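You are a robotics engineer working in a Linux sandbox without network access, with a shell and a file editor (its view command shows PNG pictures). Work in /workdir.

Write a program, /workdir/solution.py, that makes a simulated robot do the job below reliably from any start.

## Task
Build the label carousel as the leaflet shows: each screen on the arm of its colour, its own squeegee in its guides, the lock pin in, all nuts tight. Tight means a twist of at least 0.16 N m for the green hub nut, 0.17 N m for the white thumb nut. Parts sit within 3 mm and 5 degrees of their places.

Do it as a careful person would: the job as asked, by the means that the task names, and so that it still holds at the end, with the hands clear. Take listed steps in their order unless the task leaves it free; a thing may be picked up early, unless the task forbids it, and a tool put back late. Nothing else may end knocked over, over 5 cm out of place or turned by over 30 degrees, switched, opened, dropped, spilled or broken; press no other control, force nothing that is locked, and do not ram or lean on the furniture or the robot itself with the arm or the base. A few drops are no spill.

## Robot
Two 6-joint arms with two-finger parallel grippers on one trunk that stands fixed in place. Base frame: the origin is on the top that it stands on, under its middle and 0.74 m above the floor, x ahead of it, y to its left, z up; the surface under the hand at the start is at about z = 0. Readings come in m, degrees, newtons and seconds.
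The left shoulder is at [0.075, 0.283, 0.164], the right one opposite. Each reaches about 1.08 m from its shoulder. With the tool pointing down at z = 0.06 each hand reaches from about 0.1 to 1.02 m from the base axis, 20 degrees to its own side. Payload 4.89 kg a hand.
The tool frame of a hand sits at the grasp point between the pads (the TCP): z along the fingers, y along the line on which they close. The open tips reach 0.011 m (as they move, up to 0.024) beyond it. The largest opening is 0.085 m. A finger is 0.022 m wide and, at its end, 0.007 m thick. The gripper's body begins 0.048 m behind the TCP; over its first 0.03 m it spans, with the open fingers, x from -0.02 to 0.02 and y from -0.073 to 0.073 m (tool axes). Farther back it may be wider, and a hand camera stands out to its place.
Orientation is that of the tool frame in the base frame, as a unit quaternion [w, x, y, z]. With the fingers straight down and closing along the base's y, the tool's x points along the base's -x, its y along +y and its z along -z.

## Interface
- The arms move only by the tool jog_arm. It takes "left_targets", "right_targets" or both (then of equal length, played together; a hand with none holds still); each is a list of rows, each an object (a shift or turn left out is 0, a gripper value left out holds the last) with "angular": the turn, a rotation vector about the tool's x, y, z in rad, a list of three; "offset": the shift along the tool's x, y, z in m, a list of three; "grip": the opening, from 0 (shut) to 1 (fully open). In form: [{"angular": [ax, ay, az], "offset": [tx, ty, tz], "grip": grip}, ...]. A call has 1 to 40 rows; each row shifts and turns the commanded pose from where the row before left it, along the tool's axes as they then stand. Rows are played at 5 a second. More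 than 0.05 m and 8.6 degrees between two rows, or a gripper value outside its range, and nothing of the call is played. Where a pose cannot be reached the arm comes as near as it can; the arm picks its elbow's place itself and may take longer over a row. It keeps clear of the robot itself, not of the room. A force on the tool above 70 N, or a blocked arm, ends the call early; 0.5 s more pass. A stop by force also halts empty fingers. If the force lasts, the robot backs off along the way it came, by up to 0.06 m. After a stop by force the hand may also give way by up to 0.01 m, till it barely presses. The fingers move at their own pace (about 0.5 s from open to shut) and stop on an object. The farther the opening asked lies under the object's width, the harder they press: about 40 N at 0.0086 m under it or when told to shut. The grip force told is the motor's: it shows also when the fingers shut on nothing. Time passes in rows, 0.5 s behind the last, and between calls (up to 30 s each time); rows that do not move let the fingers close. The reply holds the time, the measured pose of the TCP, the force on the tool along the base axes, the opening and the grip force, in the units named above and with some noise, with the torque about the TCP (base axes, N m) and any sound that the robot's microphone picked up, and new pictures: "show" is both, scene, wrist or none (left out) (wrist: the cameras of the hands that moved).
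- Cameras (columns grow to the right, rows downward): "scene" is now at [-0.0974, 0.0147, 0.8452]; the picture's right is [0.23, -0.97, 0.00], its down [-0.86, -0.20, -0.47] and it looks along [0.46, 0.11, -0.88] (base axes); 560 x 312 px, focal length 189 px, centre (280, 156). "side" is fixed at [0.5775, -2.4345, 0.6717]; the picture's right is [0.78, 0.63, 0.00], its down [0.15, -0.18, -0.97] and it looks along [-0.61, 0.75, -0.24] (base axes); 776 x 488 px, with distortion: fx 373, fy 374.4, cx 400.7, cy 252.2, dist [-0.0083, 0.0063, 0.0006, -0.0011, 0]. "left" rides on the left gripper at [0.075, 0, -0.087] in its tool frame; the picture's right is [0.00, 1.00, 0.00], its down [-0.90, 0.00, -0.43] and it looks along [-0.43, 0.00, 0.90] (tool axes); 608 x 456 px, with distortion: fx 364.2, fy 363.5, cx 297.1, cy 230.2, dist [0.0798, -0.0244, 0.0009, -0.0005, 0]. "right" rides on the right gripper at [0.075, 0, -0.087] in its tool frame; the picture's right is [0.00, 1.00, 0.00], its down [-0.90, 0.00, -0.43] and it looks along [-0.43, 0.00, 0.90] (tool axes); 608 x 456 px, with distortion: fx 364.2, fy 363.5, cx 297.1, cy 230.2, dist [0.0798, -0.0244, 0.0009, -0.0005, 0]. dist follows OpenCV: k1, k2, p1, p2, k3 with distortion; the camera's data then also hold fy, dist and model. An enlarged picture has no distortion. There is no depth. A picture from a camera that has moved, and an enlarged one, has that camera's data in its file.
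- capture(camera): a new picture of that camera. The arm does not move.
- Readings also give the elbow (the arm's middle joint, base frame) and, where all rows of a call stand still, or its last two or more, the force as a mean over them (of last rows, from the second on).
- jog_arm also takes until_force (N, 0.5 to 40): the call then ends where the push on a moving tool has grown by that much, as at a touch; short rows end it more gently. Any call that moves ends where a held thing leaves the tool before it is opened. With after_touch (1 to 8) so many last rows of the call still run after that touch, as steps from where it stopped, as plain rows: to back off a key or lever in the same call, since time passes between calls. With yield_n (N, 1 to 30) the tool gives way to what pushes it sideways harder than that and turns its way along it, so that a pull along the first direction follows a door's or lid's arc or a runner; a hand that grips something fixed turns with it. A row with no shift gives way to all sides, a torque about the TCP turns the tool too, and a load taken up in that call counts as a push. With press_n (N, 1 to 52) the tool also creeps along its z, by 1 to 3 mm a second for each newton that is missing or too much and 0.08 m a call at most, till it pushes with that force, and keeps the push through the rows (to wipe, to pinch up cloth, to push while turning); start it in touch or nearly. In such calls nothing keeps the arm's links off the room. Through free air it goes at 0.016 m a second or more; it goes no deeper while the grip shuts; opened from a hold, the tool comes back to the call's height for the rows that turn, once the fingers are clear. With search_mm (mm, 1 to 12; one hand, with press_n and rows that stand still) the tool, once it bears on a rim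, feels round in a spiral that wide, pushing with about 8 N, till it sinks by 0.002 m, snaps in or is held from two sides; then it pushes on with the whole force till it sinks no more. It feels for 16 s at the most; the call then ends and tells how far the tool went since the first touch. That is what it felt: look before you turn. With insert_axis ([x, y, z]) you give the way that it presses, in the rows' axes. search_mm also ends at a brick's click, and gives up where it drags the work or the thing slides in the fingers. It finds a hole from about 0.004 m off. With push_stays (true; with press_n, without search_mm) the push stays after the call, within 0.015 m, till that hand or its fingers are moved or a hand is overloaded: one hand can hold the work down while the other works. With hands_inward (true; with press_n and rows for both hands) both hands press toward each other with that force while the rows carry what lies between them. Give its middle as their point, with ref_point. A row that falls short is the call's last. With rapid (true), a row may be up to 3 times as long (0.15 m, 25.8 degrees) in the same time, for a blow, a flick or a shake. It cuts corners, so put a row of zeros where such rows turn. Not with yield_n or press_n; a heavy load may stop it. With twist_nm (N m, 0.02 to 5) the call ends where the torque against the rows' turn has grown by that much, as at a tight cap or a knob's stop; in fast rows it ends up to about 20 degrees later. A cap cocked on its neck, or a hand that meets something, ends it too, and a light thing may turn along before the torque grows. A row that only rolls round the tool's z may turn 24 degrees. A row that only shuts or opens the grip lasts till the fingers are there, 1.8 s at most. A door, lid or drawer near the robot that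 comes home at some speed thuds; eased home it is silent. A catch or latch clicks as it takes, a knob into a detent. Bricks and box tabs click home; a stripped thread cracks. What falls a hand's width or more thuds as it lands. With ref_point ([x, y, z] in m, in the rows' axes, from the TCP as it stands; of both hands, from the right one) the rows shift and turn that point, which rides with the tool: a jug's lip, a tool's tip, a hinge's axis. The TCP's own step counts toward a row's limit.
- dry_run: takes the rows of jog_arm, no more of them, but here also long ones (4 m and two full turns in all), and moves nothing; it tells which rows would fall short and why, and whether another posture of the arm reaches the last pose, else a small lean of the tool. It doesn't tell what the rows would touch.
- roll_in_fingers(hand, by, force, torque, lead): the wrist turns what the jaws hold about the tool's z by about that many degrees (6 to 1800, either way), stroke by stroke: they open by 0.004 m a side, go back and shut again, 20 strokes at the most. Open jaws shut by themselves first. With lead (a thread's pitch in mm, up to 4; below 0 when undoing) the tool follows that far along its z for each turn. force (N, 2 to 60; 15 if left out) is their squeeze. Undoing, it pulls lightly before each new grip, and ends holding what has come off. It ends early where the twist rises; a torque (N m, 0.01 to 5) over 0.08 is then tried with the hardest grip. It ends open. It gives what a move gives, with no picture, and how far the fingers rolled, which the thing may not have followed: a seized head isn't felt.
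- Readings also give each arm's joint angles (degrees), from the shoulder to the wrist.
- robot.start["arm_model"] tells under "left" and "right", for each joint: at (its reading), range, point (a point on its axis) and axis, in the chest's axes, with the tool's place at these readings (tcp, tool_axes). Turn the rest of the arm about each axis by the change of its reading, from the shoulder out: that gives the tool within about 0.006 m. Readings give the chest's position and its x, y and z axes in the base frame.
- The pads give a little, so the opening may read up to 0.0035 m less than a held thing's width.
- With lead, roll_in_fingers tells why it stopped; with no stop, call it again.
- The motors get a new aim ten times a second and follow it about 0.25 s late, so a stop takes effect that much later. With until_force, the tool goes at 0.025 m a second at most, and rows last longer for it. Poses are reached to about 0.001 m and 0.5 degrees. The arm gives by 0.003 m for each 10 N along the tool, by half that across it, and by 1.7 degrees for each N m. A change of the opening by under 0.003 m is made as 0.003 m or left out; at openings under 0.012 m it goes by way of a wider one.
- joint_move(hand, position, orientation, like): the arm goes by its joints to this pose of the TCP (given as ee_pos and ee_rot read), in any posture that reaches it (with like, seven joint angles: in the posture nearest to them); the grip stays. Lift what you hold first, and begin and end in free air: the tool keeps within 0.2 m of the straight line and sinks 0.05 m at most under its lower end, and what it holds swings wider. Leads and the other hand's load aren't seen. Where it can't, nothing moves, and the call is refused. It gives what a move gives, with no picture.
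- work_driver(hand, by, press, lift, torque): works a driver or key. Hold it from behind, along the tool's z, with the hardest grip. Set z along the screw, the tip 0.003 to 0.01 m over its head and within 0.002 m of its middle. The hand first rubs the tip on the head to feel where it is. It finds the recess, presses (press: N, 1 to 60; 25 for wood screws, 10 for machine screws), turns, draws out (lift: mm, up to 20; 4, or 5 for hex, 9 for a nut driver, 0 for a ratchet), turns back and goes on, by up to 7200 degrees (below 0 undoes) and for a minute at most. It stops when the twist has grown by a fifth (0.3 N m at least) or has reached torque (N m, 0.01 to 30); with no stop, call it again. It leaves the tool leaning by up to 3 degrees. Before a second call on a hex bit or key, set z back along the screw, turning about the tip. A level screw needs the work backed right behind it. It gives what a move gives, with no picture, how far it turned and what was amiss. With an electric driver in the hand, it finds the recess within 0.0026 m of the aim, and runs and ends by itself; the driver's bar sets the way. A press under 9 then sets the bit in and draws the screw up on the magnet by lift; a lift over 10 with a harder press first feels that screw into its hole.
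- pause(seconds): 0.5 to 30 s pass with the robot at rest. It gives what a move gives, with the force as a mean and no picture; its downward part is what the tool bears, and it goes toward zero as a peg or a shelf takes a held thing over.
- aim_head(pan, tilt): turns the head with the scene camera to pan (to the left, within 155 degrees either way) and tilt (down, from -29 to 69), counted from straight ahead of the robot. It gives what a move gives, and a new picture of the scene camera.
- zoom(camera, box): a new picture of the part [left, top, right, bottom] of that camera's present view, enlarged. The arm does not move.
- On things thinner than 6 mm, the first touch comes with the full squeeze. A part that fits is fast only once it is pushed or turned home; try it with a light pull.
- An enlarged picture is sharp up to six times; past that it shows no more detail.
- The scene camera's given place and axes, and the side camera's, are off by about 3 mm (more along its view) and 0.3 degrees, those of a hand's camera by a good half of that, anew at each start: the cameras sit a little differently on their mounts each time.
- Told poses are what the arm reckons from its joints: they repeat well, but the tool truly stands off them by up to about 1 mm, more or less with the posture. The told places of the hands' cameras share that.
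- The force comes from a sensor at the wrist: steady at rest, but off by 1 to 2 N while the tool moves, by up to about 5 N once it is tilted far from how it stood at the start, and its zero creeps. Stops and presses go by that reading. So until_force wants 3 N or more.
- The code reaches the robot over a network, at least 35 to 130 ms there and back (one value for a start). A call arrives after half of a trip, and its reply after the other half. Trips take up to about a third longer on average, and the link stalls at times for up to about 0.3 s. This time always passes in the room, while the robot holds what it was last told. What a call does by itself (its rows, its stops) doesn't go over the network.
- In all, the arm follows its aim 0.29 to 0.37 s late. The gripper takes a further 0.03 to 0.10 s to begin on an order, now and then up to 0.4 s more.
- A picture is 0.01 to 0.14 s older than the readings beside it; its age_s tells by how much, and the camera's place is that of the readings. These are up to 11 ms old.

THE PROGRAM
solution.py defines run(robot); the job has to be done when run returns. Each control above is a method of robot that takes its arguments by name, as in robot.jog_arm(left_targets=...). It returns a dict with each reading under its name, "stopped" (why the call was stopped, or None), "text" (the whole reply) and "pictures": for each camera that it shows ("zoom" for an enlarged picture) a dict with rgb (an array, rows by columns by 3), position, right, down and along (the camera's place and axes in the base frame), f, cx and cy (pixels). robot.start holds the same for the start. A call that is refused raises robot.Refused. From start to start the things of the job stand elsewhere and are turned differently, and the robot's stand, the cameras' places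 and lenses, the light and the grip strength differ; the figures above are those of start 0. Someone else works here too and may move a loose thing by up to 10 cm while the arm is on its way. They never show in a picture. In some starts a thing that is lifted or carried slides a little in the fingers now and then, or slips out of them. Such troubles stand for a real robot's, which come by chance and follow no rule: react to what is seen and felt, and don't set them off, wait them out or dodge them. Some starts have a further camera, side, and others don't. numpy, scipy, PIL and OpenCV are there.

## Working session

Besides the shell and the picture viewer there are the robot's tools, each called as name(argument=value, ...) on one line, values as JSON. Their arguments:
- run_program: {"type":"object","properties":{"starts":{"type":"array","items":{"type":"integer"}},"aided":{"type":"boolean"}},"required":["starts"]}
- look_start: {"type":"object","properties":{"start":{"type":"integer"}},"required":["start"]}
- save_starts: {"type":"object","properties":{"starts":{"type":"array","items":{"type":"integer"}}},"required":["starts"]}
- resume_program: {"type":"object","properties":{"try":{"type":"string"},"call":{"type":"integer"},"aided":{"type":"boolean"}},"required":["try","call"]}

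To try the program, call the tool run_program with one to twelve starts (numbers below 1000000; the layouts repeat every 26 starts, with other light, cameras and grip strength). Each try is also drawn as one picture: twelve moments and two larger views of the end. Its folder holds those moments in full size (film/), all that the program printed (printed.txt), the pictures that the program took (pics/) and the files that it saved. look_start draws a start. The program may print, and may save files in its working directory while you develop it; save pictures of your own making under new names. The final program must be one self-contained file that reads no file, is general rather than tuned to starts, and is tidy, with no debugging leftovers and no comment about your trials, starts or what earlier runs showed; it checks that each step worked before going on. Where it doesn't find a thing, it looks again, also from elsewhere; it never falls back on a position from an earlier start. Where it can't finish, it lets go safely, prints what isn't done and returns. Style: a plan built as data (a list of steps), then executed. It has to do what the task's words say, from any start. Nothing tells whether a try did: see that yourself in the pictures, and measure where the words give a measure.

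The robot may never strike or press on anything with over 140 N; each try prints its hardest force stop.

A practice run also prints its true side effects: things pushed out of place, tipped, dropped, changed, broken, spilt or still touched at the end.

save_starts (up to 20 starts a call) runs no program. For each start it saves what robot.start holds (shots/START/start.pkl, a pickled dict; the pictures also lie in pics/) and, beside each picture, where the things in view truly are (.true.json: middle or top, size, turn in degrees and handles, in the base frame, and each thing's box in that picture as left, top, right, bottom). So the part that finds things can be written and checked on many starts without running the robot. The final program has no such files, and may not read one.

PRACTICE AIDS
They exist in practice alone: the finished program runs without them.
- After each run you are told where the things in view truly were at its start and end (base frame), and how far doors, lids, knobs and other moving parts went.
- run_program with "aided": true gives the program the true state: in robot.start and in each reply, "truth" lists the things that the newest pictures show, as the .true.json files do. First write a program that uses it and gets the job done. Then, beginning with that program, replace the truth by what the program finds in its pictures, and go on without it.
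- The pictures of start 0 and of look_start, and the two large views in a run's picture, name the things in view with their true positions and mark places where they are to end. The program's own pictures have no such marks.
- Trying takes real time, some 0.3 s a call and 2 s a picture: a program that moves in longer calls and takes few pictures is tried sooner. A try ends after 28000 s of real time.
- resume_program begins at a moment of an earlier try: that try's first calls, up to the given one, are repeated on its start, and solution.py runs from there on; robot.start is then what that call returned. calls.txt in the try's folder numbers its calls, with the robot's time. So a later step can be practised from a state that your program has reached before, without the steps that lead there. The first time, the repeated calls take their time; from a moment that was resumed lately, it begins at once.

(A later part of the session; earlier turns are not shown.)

```bash
cd /workdir; cat src/50_scene.py src/60_ways.py
```

```text
# ---------------------------------------------------------------- the work place: moving in it, searching it

BERTH = 10 * MM
LEANING = np.array([10 * MM, 10 * MM, MM, 0.2 * DEG, 0.2 * DEG, 1.5 * DEG])  # how far the leaflet's page may be off


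@dataclass(eq=False)
class Part:
    name: str
    pose: np.ndarray
    rest: Rest = None  # how it lies, while it is loose
    step: tuple = None  # the step that has put it on the carousel

    @property
    def shape(self):
        return KINDS[self.name].shape

    @property
    def middle(self):
        return apply(self.pose, self.shape.middle)

    @property
    def outline(self):
        """Points round the part, with some room to spare."""
        return apply(self.pose, self.shape.corners + 8 * MM * np.sign(self.shape.corners - self.shape.middle))


def aimed(point, distance, heading, lean):
    """The tool's pose in which its camera looks at a point."""
    tool = flat(0, 0, heading) @ POINTING_DOWN @ turn("y", lean)
    return shift(*point - apply(tool @ CAMERA, distance * UP)) @ tool


def around(point, radius):
    """The corners of a flat box round a point."""
    return point + radius * np.array(list(itertools.product((-1, 1), (-1, 1), (-0.3, 0.3))))


def distances(things, points):
    """How far each point is from the nearest of some (shape, pose) things."""
    return np.min([shape.distance(apply(inverse(pose), points)) for shape, pose in things], axis=0)


def overlap(one, another):
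    """Whether two parts would be in each other."""
    return any((distances([(a.shape, a.pose)], apply(b.pose, b.shape.centres)) < 2 * MM).any()
               for a, b in ((one, another), (another, one)))


def convincing(view, shape, found, others=()):
    """Whether a fit shows that the thing is really there."""
    least = 0.68 if shape.radius < 0.06 else 0.55  # chance agrees more easily with a small outline
    return found.score > least and found.count > 25 and colour_error(view, shape, found.pose, others) < 1.7


def page_contrast(view, pose):
    """How much lighter the picture is inside the page's near side than outside it."""
    inside, outside = (apply(pose, [[(x, PAGE.low[1] + y, 0) for x in np.arange(0.01, 0.12, 0.005) for y in offsets]])
                       for offsets in ((0.005, 0.01, 0.015), (-0.005, -0.015, -0.025)))
    return np.subtract(*(np.median(view.sample(view.tone, view.project(strip)[0])) for strip in (inside, outside)))


class Scene:
    """What is known of the work place, and the two arms in it."""

    def __init__(self, robot, wanted):
        self.arms = [Arm(robot, "right"), Arm(robot, "left")]
        self.wanted, self.parts, self.room = wanted, [], None
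        self.leaflets = [LEAFLET_STAND @ shift(-0.01, y) for y in (-0.08, 0.08)]  # until it has been seen
        self.clutter = CLUTTER, np.eye(4)
        self.last_seen = None  # where the part that went missing last was
        self.unseen = Counter()  # the parts that the last search did not turn up

    # ---- getting about

    def surroundings(self):
        """The large things, whose places are known only roughly."""
        large = [(shape, np.eye(4)) for shape in ROBOT_FRAME]
        if self.room is not None:
            large += [(WALLS, self.room)] + [(LEAFLET, self.room @ at) for at in (*self.leaflets, OTHER_LEAFLET)]
        return large

    def fixtures(self):
        return [] if self.room is None else [(shape, self.room) for shape in FIXTURES]

    def things(self, *without):
        """The fixtures and the parts that are in no hand."""
        without += tuple(arm.load for arm in self.arms)
        return self.fixtures() + [(part.shape, part.pose) for part in self.parts if part not in without]

    def other(self, arm):
        return self.arms[1 - self.arms.index(arm)]

    def space(self, arm, obstacles, opening=None):
        """The arm's space as things stand or, given an opening, with an empty hand and the other arm parked."""
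        other = self.other(arm)
        links, tools = other.chain.forward(other.joints if opening is None else PARKING[other.side])
        ends = np.concatenate([links[0], apply(tools[0], [[[0, 0, -0.13], [0, 0, -0.04]]])])
        hand = hand_balls(arm.opening if opening is None else opening)
        if arm.load and opening is None:
            hand = np.vstack([hand, load_balls(arm.load.shape, arm.load_pose)])
        return Space(arm.chain, hand, self.surroundings() + obstacles, (ends, np.r_[LINK_RADII, 0.11]))

    @staticmethod
    def parked(arm):
        return np.abs(arm.joints - PARKING[arm.side]).max() < 5 * DEG

    def park(self, arm):
        if not self.parked(arm):
            self._travel(arm, arm.chain.forward(PARKING[arm.side])[1][0])

    def use(self, arm):
        """Get the other arm out of this one's way."""
        if self.room is not None:
            self.park(self.other(arm))

    def travel(self, arm, goal):
        self.use(arm)
        self._travel(arm, goal)

    def spread(self, arm, opening):
        """Open or shut an empty hand, after getting it to where there is room for that."""
        self.use(arm)
        if opening > arm.opening + 3 * MM:
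            near = self.space(arm, self.things() + [(TABLE, np.eye(4))])
            arm.glide(self._clear_of(arm.pose, near, self.space(arm, self.things() + [self.clutter], opening)))
        arm.grip(opening)

    def _travel(self, arm, goal):
        """Rise clear of things, cross to above the goal and come down to it."""
        near, far = (self.space(arm, self.things() + [floor]) for floor in ((TABLE, np.eye(4)), self.clutter))
        for _ in range(6):
            risen, above = (self._clear_of(pose, near, far) for pose in (arm.pose, goal))
            postures = far.path(*arm.chain.solve([risen, above]), BERTH)
            if postures is None:
                break
            poses = line(arm.pose, risen) + [risen] + arm.sweep(postures) + line(above, goal, STRIDE / 2)
            if arm.accepts(poses):
                return arm.reach(poses)
        raise Trouble(f"the {arm.side} arm finds no free way")

    @staticmethod
    def _clear_of(pose, near, far):
        """The nearest pose, straight from the given one, that keeps a berth from everything."""
        ways = [UP, -pose[:3, 2]] + [unit(np.array([x, y, z])) for z in (2, 0.5, -0.5)
                                     for x, y in itertools.product((-1, 0, 1), repeat=2) if x or y]
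        least = max(-PLENTY, min(0.0, near.clearance(near.chain.solve(pose))[0]) - 0.5 * MM)
        for distance in np.arange(0, 0.2, 0.012):
            ends = np.array([shift(*distance * way) @ pose for way in ways])
            ends = ends[far.clearance(far.chain.solve(ends), BERTH) > 0]
            clear = near.clear_lines(pose, ends, int(distance / (8 * MM)) + 1, least)
            if clear.any():
                return ends[clear.argmax()]
        raise Trouble("there is no room for the hand")

    # ---- getting to know the room and the cameras

    def find_room(self):
        """Find the squeegee rack, which tells where the bench's walls and fixtures are."""
        arm = self.arms[0]
        for x, y, heading in ((0.45, 0.0, 0), (0.45, 0.1, -70), (0.4, -0.1, 70), (0.35, 0.05, 0), (0.5, -0.1, 0)):
            self.travel(arm, flat(x, y, heading * DEG, 0.42) @ POINTING_DOWN @ turn("y", 15 * DEG))
            view = arm.look()
            for frame in candidates(view, RACK.shape, RACK.rests[0], np.array([0.2, -0.4]), np.array([0.8, 0.5]), 8):
                found = fit([view], RACK.shape, frame, 3 * MM)
                if found.score > 0.6 and colour_error(view, RACK.shape, found.pose) < 1.3:
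                    self.room = flat(*found.pose[:2, 3], yaw_of(found.pose))
                    return
        raise Trouble("the squeegee rack is not to be seen")

    def calibrate(self, arm):
        """Measure how the camera sits on the hand, by turning the hand over the rack."""
        space, views = self.space(arm, self.things(), FULL_OPENING), []
        self.use(arm)
        for y, z, heading in ((0, 0.26, -90), (0, 0.17, 0), (0.06, 0.26, 0), (0, 0.26, 90), (0, 0.17, 180),
                              (0, 0.17, -90), (0, 0.17, 90)):
            pose = self.room @ flat(0, y, heading * DEG, z) @ POINTING_DOWN
            if len(views) < 5 and space.clearance(arm.chain.solve(pose), BERTH)[0] > 0:
                self.travel(arm, pose)
                views.append(arm.look(apply(self.room, RACK.shape.corners)))
        mount, found = calibrate(views, RACK.shape, self.room)
        if len(views) < 3 or found.score < 0.72:
            raise Trouble(f"the {arm.side} camera cannot be checked on the rack")
        arm.mount = mount
        if not self.parts:
            self.room = flat(*found.pose[:2, 3], yaw_of(found.pose))
            self.parts = [Part(f"{solid.colour} squeegee", self.room @ shift(solid.centre[0], 0, 6 * MM),
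                               KINDS[f"{solid.colour} squeegee"].rests[0]) for solid in RACK.shape.solids]

    def overlook(self, poses, points=None):
        """Views from those of the poses that an arm can get to."""
        for pose in poses:
            for arm in sorted(self.arms, key=self.parked)[:1 if any(arm.load for arm in self.arms) else 2]:
                if self.space(arm, self.things() + [self.clutter]).clearance(arm.chain.solve(pose), BERTH)[0] > 0:
                    self.travel(arm, pose)
                    yield arm.look(points)
                    break

    def find_leaflet(self):
        """The leaflet stands loose: measure where, by the near corner of its pale page."""
        stands = [self.room @ LEAFLET_STAND @ shift(y=y) for y in np.arange(-0.1, 0.101, 0.0125)]
        for view in self.overlook(self.room @ flat(-0.03, y, heading * DEG, 0.42) @ POINTING_DOWN @ turn("y", 15 * DEG)
                                  for y, heading in ((0.07, 0), (0.0, 0), (0.14, 0), (0.07, 60), (0.07, -60))):
            fits = [fit([view], PAGE, stand @ PAGE_SLOPE, 12 * MM, LEANING, stand) for stand in stands]
            found = max(fits, key=lambda found: found.count * page_contrast(view, found.pose))
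            if found.score > 0.6 and found.count > 80 and page_contrast(view, found.pose) > 0.05:
                self.leaflets = [inverse(self.room) @ found.pose @ inverse(PAGE_SLOPE)]
                return

    # ---- finding the parts

    def missing(self):
        return self.wanted - Counter(part.name for part in self.parts)

    def forget(self, part, why):
        """Give up what was known of a part, so that it is searched for again."""
        self.parts.remove(part)
        self.last_seen = part.middle * [1, 1, 0]
        raise Trouble(f"the {part.name} {why}")

    def bench(self, spacing, area=BENCH):
        """Points all over the bench where a part could lie."""
        x, y = (np.arange(low + spacing / 2, high, spacing) for low, high in area)
        points = apply(self.room, list(itertools.product(x, y, [8 * MM])))
        return points[distances(self.surroundings(), points) > 0]

    def lookouts(self, cells, distance):
        """Poses from which a camera overlooks the bench, each with its arm and the cells that it sees."""
        poses = np.array([aimed(point, distance, heading * DEG, lean * DEG) for point in self.bench(0.14)
                          for heading in range(-135, 181, 45) for lean in (24, 4)])
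        screens = self.surroundings() + [(part.shape, part.pose) for part in self.parts if part.step]
        for arm in self.arms:
            space = self.space(arm, self.things() + [self.clutter], FULL_OPENING)
            postures = arm.chain.solve(poses)
            free = space.clearance(postures, BERTH) > 15 * MM
            for links, pose in zip(arm.chain.forward(postures[free])[0], poses[free]):
                camera = pose @ CAMERA
                local = apply(inverse(camera), cells)
                across, down = np.abs(local[:, 0]) / local[:, 2], local[:, 1] / local[:, 2]
                seen = (across < 0.68) & (down > -0.5) & ((down < 0.06) | ((across < 0.2) & (down < 0.45)))
                for shape, at in screens:
                    seen[seen] = ~shape.hides(apply(inverse(at), camera[:3, 3]), apply(inverse(at), cells[seen]))
                sights = cells[seen] + np.linspace(0.2, 0.8, 6)[:, None, None] * (camera[:3, 3] - cells[seen])
                gaps = segment_distances(sights, np.concatenate([links[:WRIST], space.other_arm[0]])[None])
                seen[seen] = gaps.min((0, 1)) > 0.075
                yield arm, pose, seen

    def at_hand(self, step):
        return [part for part in self.parts if part.name == step.part and (not part.step or part.step is step)]

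    def search(self, step):
        """Look over the bench for the missing parts, from other places each time round; the step needs its own."""
        if self.at_hand(step) and not self.missing() - self.unseen:
            return
        for distance in (0.44, 0.3, 0.37):
            if not self.missing():
                break
            cells = self.bench(0.03)
            interest = np.ones(len(cells))
            if self.last_seen is not None:
                interest = 0.02 + np.exp(-(norm(cells - self.last_seen) / 0.12) ** 2)
            arms, poses, seen = zip(*self.lookouts(cells, distance))
            busy = np.array([not self.parked(arm) for arm in arms])
            while self.missing() and (np.array(seen) @ interest).any():
                best = int(np.argmax(np.array(seen) @ interest * np.where(busy, 1, 0.5)))
                arm, busy = arms[best], np.array([arm is arms[best] for arm in arms])
                interest[seen[best]] = 0
                try:
                    self.travel(arm, poses[best])
                except Trouble:
                    continue
                if arm.opening < FULL_OPENING - 5 * MM:
                    arm.grip(FULL_OPENING)
                self.inspect(arm, arm.look(), apply(self.room, [[*corner, 0] for corner in zip(*BENCH)])[:, :2])
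        self.unseen = self.missing()
        if not self.at_hand(step):
            raise Trouble(f"the {step.part} is not to be seen")

    def inspect(self, arm, view, area):
        """Look for the missing parts in a picture, and enlarge what looks like one to be sure."""
        guesses, solid = [], self.surroundings() + self.fixtures()[2:]
        for name in self.missing():
            shape = KINDS[name].shape
            for rest in KINDS[name].rests:
                for pose in candidates(view, shape, rest, *area, 14):
                    guess = Part(name, pose, rest)
                    if distances(solid, guess.middle) > -10 * MM and colour_error(view, shape, guess.pose) < 2.2:
                        found = fit([view], shape, guess.pose, 3 * MM)
                        guess.pose, error = found.pose, colour_error(view, shape, found.pose)
                        if found.score > 0.45 and error < 1.8:
                            guesses.append((found.score - 0.2 * error, guess))
        for _, guess in sorted(guesses, key=lambda guess: -guess[0]):
            clashes = [part for part in self.parts if overlap(guess, part)]
            if guess.name in self.missing() and all(
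                    not part.step and part.shape.radius < 0.7 * guess.shape.radius for part in clashes):
                close = arm.look(guess.outline)
                others = self.things(*clashes) + [(shape, np.eye(4)) for shape in ROBOT_FRAME]
                found = best_fit([close], guess.shape, guess.pose, others=others)
                if convincing(close, guess.shape, found, others):
                    guess.pose = found.pose
                    self.parts = [part for part in self.parts if part not in clashes] + [guess]


# ---------------------------------------------------------------- choosing how to take and set down a part

ABOVE = 0.07  # the hand comes straight down on a part from this height, and leaves the same way
GAP = 4 * MM  # between an opened finger and the part

# The tool's pose in the part's frame, the width, the dislike, and whether the hand comes along its fingers.
Grasp = namedtuple("Grasp", "tool width cost slant", defaults=(0.0, False))
Way = namedtuple("Way", "cost arm part grasp start goal")  # start and goal are poses of the part


def turns(symmetry):
    """The turns about z that leave a thing looking the same."""
    count = symmetry or 24
    return [turn("z", 2 * np.pi * k / count) for k in range(count)]


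def grasps(shape, rest):
    """The ways to put the pads on a resting part.  They close level, and the hand may lean across that."""
    for grip in rest.grips:
        width = grip.width * MM
        headings = [grip.heading, grip.heading + 180] if rest.symmetry == 1 else [grip.heading]
        for heading, lean in itertools.product(headings, sorted({*grip.leans, *(-lean for lean in grip.leans)})):
            side = 11 * MM if lean >= 0 else -11 * MM  # the lower corner of the tips
            corner = flat(grip.x * MM, grip.y * MM, heading * DEG, grip.floor * MM) @ shift(side * (1 - abs(lean) / 45))
            tool = (inverse(rest.pose) @ corner @ POINTING_DOWN @ turn("y", lean * DEG)
                    @ shift(side, 0, -tip_reach(width)))
            balls = hand_balls(width + 2 * GAP)
            if (shape.distance(apply(tool, balls[:, :3])) > balls[:, 3] + balls[:, 4]).all():
                yield Grasp(tool, width, grip.cost)


def alike(pose, rest):
    """The poses in which a resting part looks as it does in the given one."""
    return [pose @ inverse(rest.pose) @ spin @ rest.pose for spin in turns(rest.symmetry)]


def backed(tool, distance, slant):
    """The tool drawn back from a pose: straight up or, at a slant, along its fingers."""
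    return tool @ shift(z=-distance) if slant else raised(tool, distance)


def cheapest(ways):
    return min(ways, key=lambda way: way.cost, default=None)


class Planner(Scene):
    """Chooses the arm and the grasp for a part, and a place to lay it down in between."""

    def costs(self, arm, tools, opening, obstacles, slant):
        """How awkward it is to come down to each tool pose; infinite where the hand cannot."""
        costs = np.full(len(tools), np.inf)
        tops = backed(tools, ABOVE, slant)
        free = self.space(arm, obstacles + [(TABLE, np.eye(4))], opening).clear_lines(tools, tops, 4)
        if free.any():
            postures, space = arm.chain.solve(tools[free]), self.space(arm, [], opening)
            room = np.minimum(space.clearance(postures), space.clearance(arm.chain.solve(tops[free])))
            margin = arm.chain.margin(postures)
            lean = np.arccos(np.clip(-tools[free, 2, 2], -1, 1))
            costs[free] = (np.clip(1 - room / 0.03, 0, 1) ** 2 + 0.5 * np.clip(1 - margin / (25 * DEG), 0, 1) ** 2
                           + (lean / (50 * DEG)) ** 2 + 0.03 * postures[:, 5] ** 2)
        return costs

    def table(self, arm, options, poses, obstacles, slant=False):
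        """Costs for each grasp (rows) of a part at each pose (columns)."""
        costs = np.full((len(options), len(poses)), np.inf)
        for width in {grasp.width for grasp in options}:
            rows = [row for row, grasp in enumerate(options) if grasp.width == width]
            tools = np.array([pose @ options[row].tool for row in rows for pose in poses])
            costs[rows] = self.costs(arm, tools, width + 2 * GAP, obstacles, slant).reshape(len(rows), -1)
        return costs

    def usable(self, options, poses, obstacles, slant=False):
        """Each arm and grasp that works at one of the poses, with its cost and the best of those poses."""
        return [(costs.min() + grasp.cost, arm, grasp._replace(slant=slant), poses[costs.argmin()])
                for arm in self.arms for grasp, costs in zip(options, self.table(arm, options, poses, obstacles, slant))
                if np.isfinite(costs.min())]

    def takings(self, part, obstacles):
        """The ways to take a part from where it lies among obstacles; the plainest kind that there is."""
        options, poses = list(grasps(part.shape, part.rest)), alike(part.pose, part.rest)
        lifted = load_balls(part.shape, part.pose)[:, :3] + np.arange(0.03, ABOVE + 0.01, 0.01)[:, None, None] * UP
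        rises = distances(obstacles, lifted).min() > MM
        usual = [grasp for grasp in options if grasp.cost < SPARE]
        leaning = [grasp for grasp in options if (part.pose @ grasp.tool)[2, 2] > -0.9]
        return (rises and (self.usable(usual, poses, obstacles) or self.usable(options, poses, obstacles))
                or self.usable(leaning, poses, obstacles, slant=True))

    def onward(self, begun, poses, obstacles):
        """The costs (rows) of going on with each usable arm and grasp to each pose (columns)."""
        costs = np.full((len(begun), len(poses)), np.inf)
        for arm in self.arms:
            rows = [row for row, entry in enumerate(begun) if entry[1] is arm]
            costs[rows] = self.table(arm, [begun[row][2] for row in rows], poses, obstacles)
        return costs + np.array([entry[0] for entry in begun]).reshape(-1, 1)

    def direct(self, part, goals, suits):
        """The best way to take a part and bring it to one of the goals, with a grasp that suits."""
        begun = [entry for entry in self.takings(part, self.things(part)) if suits(entry[2])]
        return cheapest(Way(costs.min() + 0.2 * self.parked(arm), arm, part, grasp, start, goals[costs.argmin()])
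                        for (_, arm, grasp, start), costs in zip(begun, self.onward(begun, goals, self.things(part)))
                        if np.isfinite(costs.min()))

    def spots(self, shape, rest, obstacles):
        """Places on the mat, the roomiest first, each with the poses in which a part lies free there."""
        heights = np.array([[0, 0, 0], [0, 0, 0.03], [0, 0, 0.06]])[:, None]
        obstacles, points = obstacles + self.surroundings(), self.bench(0.04, MAT)
        room = np.minimum(distances(obstacles, points + heights).min(0), shape.radius + 0.05)
        centred = shift(*-apply(rest.pose, shape.middle) * [1, 1, 0]) @ rest.pose
        outline = load_balls(shape, centred)[:, :3]
        for x, y, _ in points[np.argsort(0.1 * norm(points[:, :2] - [0.35, 0.05]) - room)]:
            frames = [flat(x, y) @ spin for spin in turns(0 if rest.symmetry else 1)[::2]]
            poses = [frame @ centred for frame in frames
                     if distances(obstacles, apply(frame, outline) + heights).min() > 15 * MM]
            if poses:
                yield poses

    def detour(self, part, goals, suits, ghosts):
        """The best way to lay a part down clear of the ghosts, where it can be taken to one of the goals."""
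        now, ways = self.things(part), []
        begun = sorted(self.takings(part, now), key=lambda entry: entry[0])[:12]
        options = [grasp for grasp in grasps(part.shape, part.rest) if suits(grasp)]
        ending = self.usable(options, goals, now)
        for count, poses in enumerate(self.spots(part.shape, part.rest, now + ghosts) if begun and ending else []):
            spun = [same for pose in poses for same in alike(pose, part.rest)[::1 if part.rest.symmetry else 2]]
            onward = self.onward(ending, spun, now + ghosts).min(0).reshape(len(poses), -1).min(1)
            costs = self.onward(begun, spun, now) + np.repeat(onward, len(spun) // len(poses))
            row, column = np.unravel_index(costs.argmin(), costs.shape)
            if np.isfinite(costs[row, column]):
                ways.append(Way(costs[row, column], begun[row][1], part, *begun[row][2:], spun[column]))
            if len(ways) >= 5 or count >= 60:
                break
        return cheapest(ways)
```

```bash
cd /workdir; cat src/65_carry.py src/40_hands.py src/90_plan.py
```

```text
# ---------------------------------------------------------------- taking parts up and laying them down

# How far a part may be from where it is thought to be, along and about x, y and z.
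IN_HAND = np.array([2 * MM, 0.3 * MM, 1 * MM, 0.4 * DEG, 2 * DEG, 1 * DEG])
SLID = np.array([6 * MM, 0.5 * MM, 6 * MM, 1 * DEG, 10 * DEG, 5 * DEG])
TALL = 50 * MM  # a part that rests this high stands only in its rack


class Carrier(Planner):
    """Moves parts about the bench."""

    def outlook(self, arm, pose, part, focus):
        """A pose near the given one from which the camera sees much of a part, most of all round the focus."""
        back = -unit(pose[:3, 0] * [1, 1, 0])
        poses = [shift(*along * back + across * pose[:3, 1] + up * UP) @ pose for along, across, up in (
            (0, 0, 0), (0.04, 0, 0.01), (0.08, 0, 0.02), (0.12, 0, 0.03), (0.04, 0.07, 0.02), (0.04, -0.07, 0.02),
            (-0.04, 0, 0.03), (0, 0.11, 0.03), (0, -0.11, 0.03))]
        free = self.space(arm, self.things()).clear_lines(pose, poses, 6)
        merits = []
        for other in poses:
            view = arm.foresee(other)
            rows = part.shape.edges(apply(inverse(part.pose), view.eye))
            points = apply(part.pose, rows[:, :3])
            near = rows[:, 6] / (1 + (norm(points - focus) / 0.04) ** 2)
            merits.append(near @ view.sees(points, self.things(part)) / (1 + norm(other[:3, 3] - pose[:3, 3]) / 0.25))
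        return poses[int(np.argmax(np.where(free, merits, -1)))]

    def remeasure(self, arm, part):
        """Look closely at a loose part; tell how far it is from where it was thought to be."""
        view, others, before = arm.look(part.outline), self.things(part), part.outline
        found = best_fit([view], part.shape, part.pose, others=others)
        if not convincing(view, part.shape, found, others):
            self.forget(part, "is not where it was")
        part.pose = found.pose
        return norm(part.outline - before).max()

    def seize(self, way):
        """Look at a part from close by, come down on it and shut the fingers."""
        arm, part, grasp = way.arm, way.part, way.grasp
        part.pose = way.start
        self.spread(arm, grasp.width + 2 * GAP)
        above = backed(part.pose @ grasp.tool, ABOVE, grasp.slant)
        self.travel(arm, self.outlook(arm, above, part, apply(part.pose @ grasp.tool, 15 * MM * UP)))
        if self.remeasure(arm, part) > 8 * MM:
            raise Trouble(f"the {part.name} has moved")
        tool = part.pose @ grasp.tool
        arm.reach(line(arm.pose, above) + line(above, backed(tool, 30 * MM, grasp.slant)))
        if arm.feel(tool, 5 * MM, 6):
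            arm.glide(above)
            self.forget_near(part)
            self.forget(part, "is not free to be taken")
        arm.settle(tool)
        arm.grip(grasp.width - 10 * MM)
        arm.load, arm.load_pose, arm.grasp, arm.offers = part, inverse(arm.pose) @ part.pose, grasp, 0
        self.check_hold(arm)

    def take(self, way):
        self.seize(way)
        way.arm.glide(backed(way.arm.pose, ABOVE, way.grasp.slant), 15 * MM)
        self.check_hold(way.arm)

    def forget_near(self, part):
        """Something is in the way: give up what was known of the part's neighbours on the bench."""
        self.parts = [other for other in self.parts if other is part or other.step or other.rest.level > TALL
                      or norm(other.middle - part.middle) > 0.2]

    def check_hold(self, arm):
        """Make sure that the fingers stand as wide as the load is."""
        if not -4 * MM < arm.opening - arm.grasp.width < 2 * MM:
            part, arm.load = arm.load, None
            part.pose = arm.pose @ arm.load_pose
            if arm.opening > arm.grasp.width:
                arm.grip(arm.opening + 2 * GAP)
            self.forget(part, "is not in the fingers")

    def measure_load(self, arm, view):
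        """Correct where the load is thought to be in the hand; tell whether the picture shows that."""
        part, pads = arm.load, arm.pose @ shift(z=15 * MM)
        found = fit([view], part.shape, arm.pose @ arm.load_pose, 2.5 * MM, IN_HAND, pads)
        if found.score < 0.85:
            wider = best_fit([view], part.shape, arm.pose @ arm.load_pose, SLID, pads)
            found = wider if wider.score > found.score + 0.08 else found
        self.note("held", found, arm, view)
        if found.score > 0.5:
            arm.load_pose = inverse(arm.pose) @ found.pose
        view.blockers.append((part.shape, arm.pose @ arm.load_pose))
        return found.score > 0.5

    def let_go(self, arm):
        arm.load.pose = arm.pose @ arm.load_pose
        arm.load = None
        arm.grip(arm.grasp.width + 2 * GAP)
        arm.glide(raised(arm.pose, ABOVE), 20 * MM)

    def lay_down(self, arm, goal):
        """Set the load on the bench."""
        part = arm.load
        self.travel(arm, raised(goal @ inverse(arm.load_pose), 45 * MM))
        self.check_hold(arm)
        self.measure_load(arm, arm.look(apply(arm.pose @ arm.load_pose, part.shape.corners)))
        tool = goal @ inverse(arm.load_pose)
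        arm.settle(raised(tool, 30 * MM))
        arm.feel(raised(tool, -3 * MM), 3 * MM, 5)
        self.let_go(arm)
        part.pose = goal
        self.remeasure(arm, part)

    def set_aside(self, part, goals, suits, ghosts):
        """Move a part to where it can be taken to its goal, and stays clear of the ghosts."""
        way = self.detour(part, goals, suits, ghosts)
        if way is None:
            self.forget(part, "cannot be reached")
        self.note("way", way)
        self.take(way)
        self.lay_down(way.arm, way.goal)

    def place_for(self, arm, poses, obstacles):
        """The pose, of those given, to which the arm can best bring its load; None if there is none."""
        costs = self.table(arm, [arm.grasp], poses, obstacles)[0]
        return poses[costs.argmin()] if np.isfinite(costs.min()) else None

    def empty_hands(self, ghosts):
        """Lay down whatever is held: on a free spot or, a part that cannot stand there, back where it was."""
        for arm in self.arms:
            if arm.load:
                self.check_hold(arm)
                part, obstacles = arm.load, self.things() + ghosts
                goals = (self.place_for(arm, [same for pose in poses for same in alike(pose, part.rest)], obstacles)
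                         for poses in self.spots(part.shape, part.rest, obstacles))
                goal = part.pose if part.rest.level > TALL else next((g for g in goals if g is not None), None)
                if goal is None:
                    raise Trouble(f"there is no place to lay the {part.name} down")
                self.lay_down(arm, goal)
# ---------------------------------------------------------------- driving an arm

STRIDE, SWING = 0.04, 7.5 * DEG  # the most that the tool moves and turns in a row


def line(start, goal, stride=STRIDE):
    """Poses, a row apart, on the straight way from start to goal."""
    way, rotation = goal[:3, 3] - start[:3, 3], untwist(inverse(start) @ goal)[3:]
    count = int(max(norm(way) / stride, norm(rotation) / (SWING * min(1.0, stride / (10 * MM))))) + 1
    return [shift(*t * way) @ start @ twist(np.r_[0, 0, 0, t * rotation]) for t in np.arange(1, count + 1) / count]


class Arm:
    """One arm with its hand and its camera."""

    def __init__(self, robot, side):
        self.robot, self.side = robot, side
        self.chain = Chain(robot.start["arm_model"][side], robot.start["chest position"])
        self.blank = View(robot.start["pictures"][side])
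        self.mount = None  # the camera's true pose in its told one, once that is measured
        self.load, self.load_pose = None, None  # the part in the hand, and its pose in the tool's frame
        self.grasp, self.offers = None, 0  # how the load was taken; how often it may still be brought to its seat
        self._read(robot.start)

    def _read(self, reply):
        w, x, y, z = reply[f"{self.side}_ee_rot"]
        self.pose = shift(*reply[f"{self.side}_ee_pos"])
        self.pose[:3, :3] = Rotation.from_quat([x, y, z, w]).as_matrix()
        self.joints = np.delete(reply[f"{self.side}_joint angles"], 2) * DEG
        self.opening = min(reply[f"{self.side}_opening"], FULL_OPENING)
        self.force, self.moment = (np.array(reply[f"{self.side}_{name}"]) for name in ("ft_force", "moment"))
        return reply

    def jog(self, rows, **options):
        """Play rows; tell why they were stopped, if they were."""
        for first in range(0, len(rows), 40):
            reply = self._read(self.robot.jog_arm(**{f"{self.side}_targets": rows[first:first + 40]}, **options))
            if reply["stopped"]:
                return reply["stopped"]
        return None

    def rows(self, poses):
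        steps = [untwist(inverse(a) @ b).tolist() for a, b in zip([self.pose, *poses], poses)]
        return [{"offset": step[:3], "angular": step[3:]} for step in steps]

    def follow(self, poses, **options):
        """Move through poses and come to rest."""
        return self.jog(self.rows(poses) + [{}, {}], **options)

    def accepts(self, poses):
        """Ask the robot whether it can follow poses, and remember where it cannot."""
        poses = poses[::-(len(poses) // 40 + 1)][::-1]
        try:
            text = self.robot.dry_run(**{f"{self.side}_targets": self.rows(poses)})["text"]
        except self.robot.Refused:  # too long a way to be asked about
            return True
        short = re.search(r"fall short: row (\d+(, \d+)*)", text)
        if short:
            self.chain.refused += [*self.chain.solve([poses[int(row) - 1] for row in short[1].split(", ")[:6]])]
        return not short

    def reach(self, poses):
        """Follow poses through free air, and make sure of having arrived."""
        stopped = self.follow(poses)
        if not stopped and 3 * MM < norm(self.pose[:3, 3] - poses[-1][:3, 3]) < 20 * MM:  # it had been bearing a load
            stopped = self.follow(line(self.pose, poses[-1]))
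        miss = untwist(inverse(self.pose) @ poses[-1])
        if stopped or norm(miss[:3]) > 6 * MM or norm(miss[3:]) > 3 * DEG:
            raise Trouble(f"the {self.side} arm did not get where it was sent ({stopped or 'out of reach'})")

    def glide(self, goal, stride=STRIDE):
        self.reach(line(self.pose, goal, stride))

    def settle(self, goal, stride=15 * MM):
        """Glide to a pose and make up for what is left over."""
        self.glide(goal, stride)
        if norm(self.pose[:3, 3] - goal[:3, 3]) > 0.45 * MM:
            self.glide(goal)

    def feel(self, goal, stride, force):
        """Go toward a pose until something pushes back; tell whether it did."""
        if not self.accepts(line(self.pose, goal, 3 * stride)):
            self.offers = 0
            raise Trouble(f"the {self.side} arm would meet the robot")
        return self.follow(line(self.pose, goal, stride), until_force=force) is not None

    def press(self, force, rows, **options):
        """Push straight down for so many rows."""
        self.jog([{}] * rows, press_n=force, insert_axis=(-UP @ self.pose[:3, :3]).tolist(), **options)

    def grip(self, opening):
        self.jog([{"grip": float(np.clip(opening / FULL_OPENING, 0, 1))}])

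    def rest(self, seconds=0.5):
        self._read(self.robot.pause(seconds=seconds))

    def spin(self, angle, pitch=0.0, **options):
        """Turn the hand about its axis, along a thread of the given pitch."""
        count = int(abs(angle) / (23 * DEG)) + 1
        row = {"angular": [0, 0, angle / count], "offset": [0, 0, pitch * angle / count / (2 * np.pi)]}
        return self.jog([row] * count + [{}], **options)

    def roll(self, angle, **options):
        return self._read(self.robot.roll_in_fingers(hand=self.side, by=angle, **options))

    def sweep(self, postures):
        """Tool poses, a row apart, along straight moves of the joints; they pause at each corner."""
        poses = []
        for a, b in zip(postures, postures[1:]):
            tools = self.chain.forward(np.linspace(a, b, 400))[1]
            shifts, turns = (norm(np.diff(part, axis=0).reshape(399, -1)) for part in (tools[:, :3, 3], tools[:, :3, :3]))
            progress = np.cumsum(np.maximum(shifts / STRIDE, turns / np.sqrt(2) / SWING))
            marks = np.linspace(0, progress[-1], int(progress[-1]) + 2)[1:-1]
            poses += [*tools[np.searchsorted(progress, marks)], tools[-1], tools[-1]]
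        return poses

    def foresee(self, pose):
        """A view without a picture, as the camera would have it with the tool at this pose."""
        view = copy(self.blank)
        view.pose, view.blockers = pose @ CAMERA, [(finger_shape(self.opening), pose)]
        if self.load:
            view.blockers.append((self.load.shape, pose @ self.load_pose))
        return view

    def look(self, points=None):
        """A picture from the hand's camera: all of it, or enlarged round the given points."""
        size = self.blank.size
        low, high = np.zeros(2), size
        if points is not None:
            pixels = self.foresee(self.pose).project(points)[0]
            low, high = np.clip(pixels.min(0) - 12, 0, size), np.clip(pixels.max(0) + 12, 0, size)
            span = size * max(((high - low) / size).max(), 1 / 5)
            low = np.clip((low + high - span) / 2, 0, size - span)
            high = low + span
        reply = self.robot.zoom(camera=self.side, box=[int(edge) for edge in (*low, *high)])
        view = View(reply["pictures"]["zoom"], np.eye(4) if self.mount is None else self.mount)
        view.blockers = [(finger_shape(self.opening), self.pose)]
        return view


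# ---------------------------------------------------------------- the plan

# The skill, the part, the part that it goes on, its seat in the base's frame, how far above the seat
# it first meets something, how far above the seat it is let go, and a nut's pitch and twist.
Step = namedtuple("Step", "skill part host seat entry short thread", defaults=(None, None, np.eye(4), 0.0, 0.0, None))


def on_arm(colour, x, z):
    return turn("z", COLOURS.index(colour) * np.pi / 2) @ shift(x * MM, 0, z * MM)


PLAN = [
    Step(Job.get_ready),
    Step(Job.set_up, "base"),
    Step(Job.slide_on, "bearing ring", "base", shift(z=46 * MM), 48.5 * MM),
    Step(Job.slide_on, "platen", "base", shift(128 * MM, 0, 46 * MM), 10 * MM),
    Step(Job.slide_on, "rotor", "base", shift(z=54 * MM), 40.5 * MM),
    Step(Job.slide_on, "collar", "rotor", shift(z=74 * MM), 20.5 * MM),
    Step(Job.lock, "lock pin", "rotor", shift(LOCK * MM, LOCK * MM, 62 * MM), 19 * MM, 6 * MM),
    Step(Job.screw_on, "hub nut", "rotor", shift(z=82.5 * MM), 12 * MM, thread=(1.25 * MM, 0.24)),
    *(Step(Job.slide_on, f"{colour} screen", "rotor", on_arm(colour, 0, 62), 26 * MM) for colour in COLOURS),
    *(Step(Job.screw_on, "thumb nut", f"{colour} screen", on_arm(colour, 60, 78), 10 * MM, thread=(MM, 0.25))
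      for colour in COLOURS),
    *(Step(Job.slide_on, f"{colour} squeegee", f"{colour} screen", on_arm(colour, 160.5, 64), 26 * MM, MM)
      for colour in COLOURS),
]
LAST = Step(Job.withdraw)
TRIES = 12


def describe(step):
    words = [step.skill.__name__.replace("_", " "), step.part, step.host and f"({step.host})"]
    return " ".join(filter(None, words))


def run(robot):
    job = Job(robot, PLAN)
    undone = list(itertools.dropwhile(job.attempt, PLAN))
    if not job.attempt(LAST):
        undone.append(LAST)
    print("Not done: " + "; ".join(map(describe, undone)) if undone else "The carousel is built.")
```

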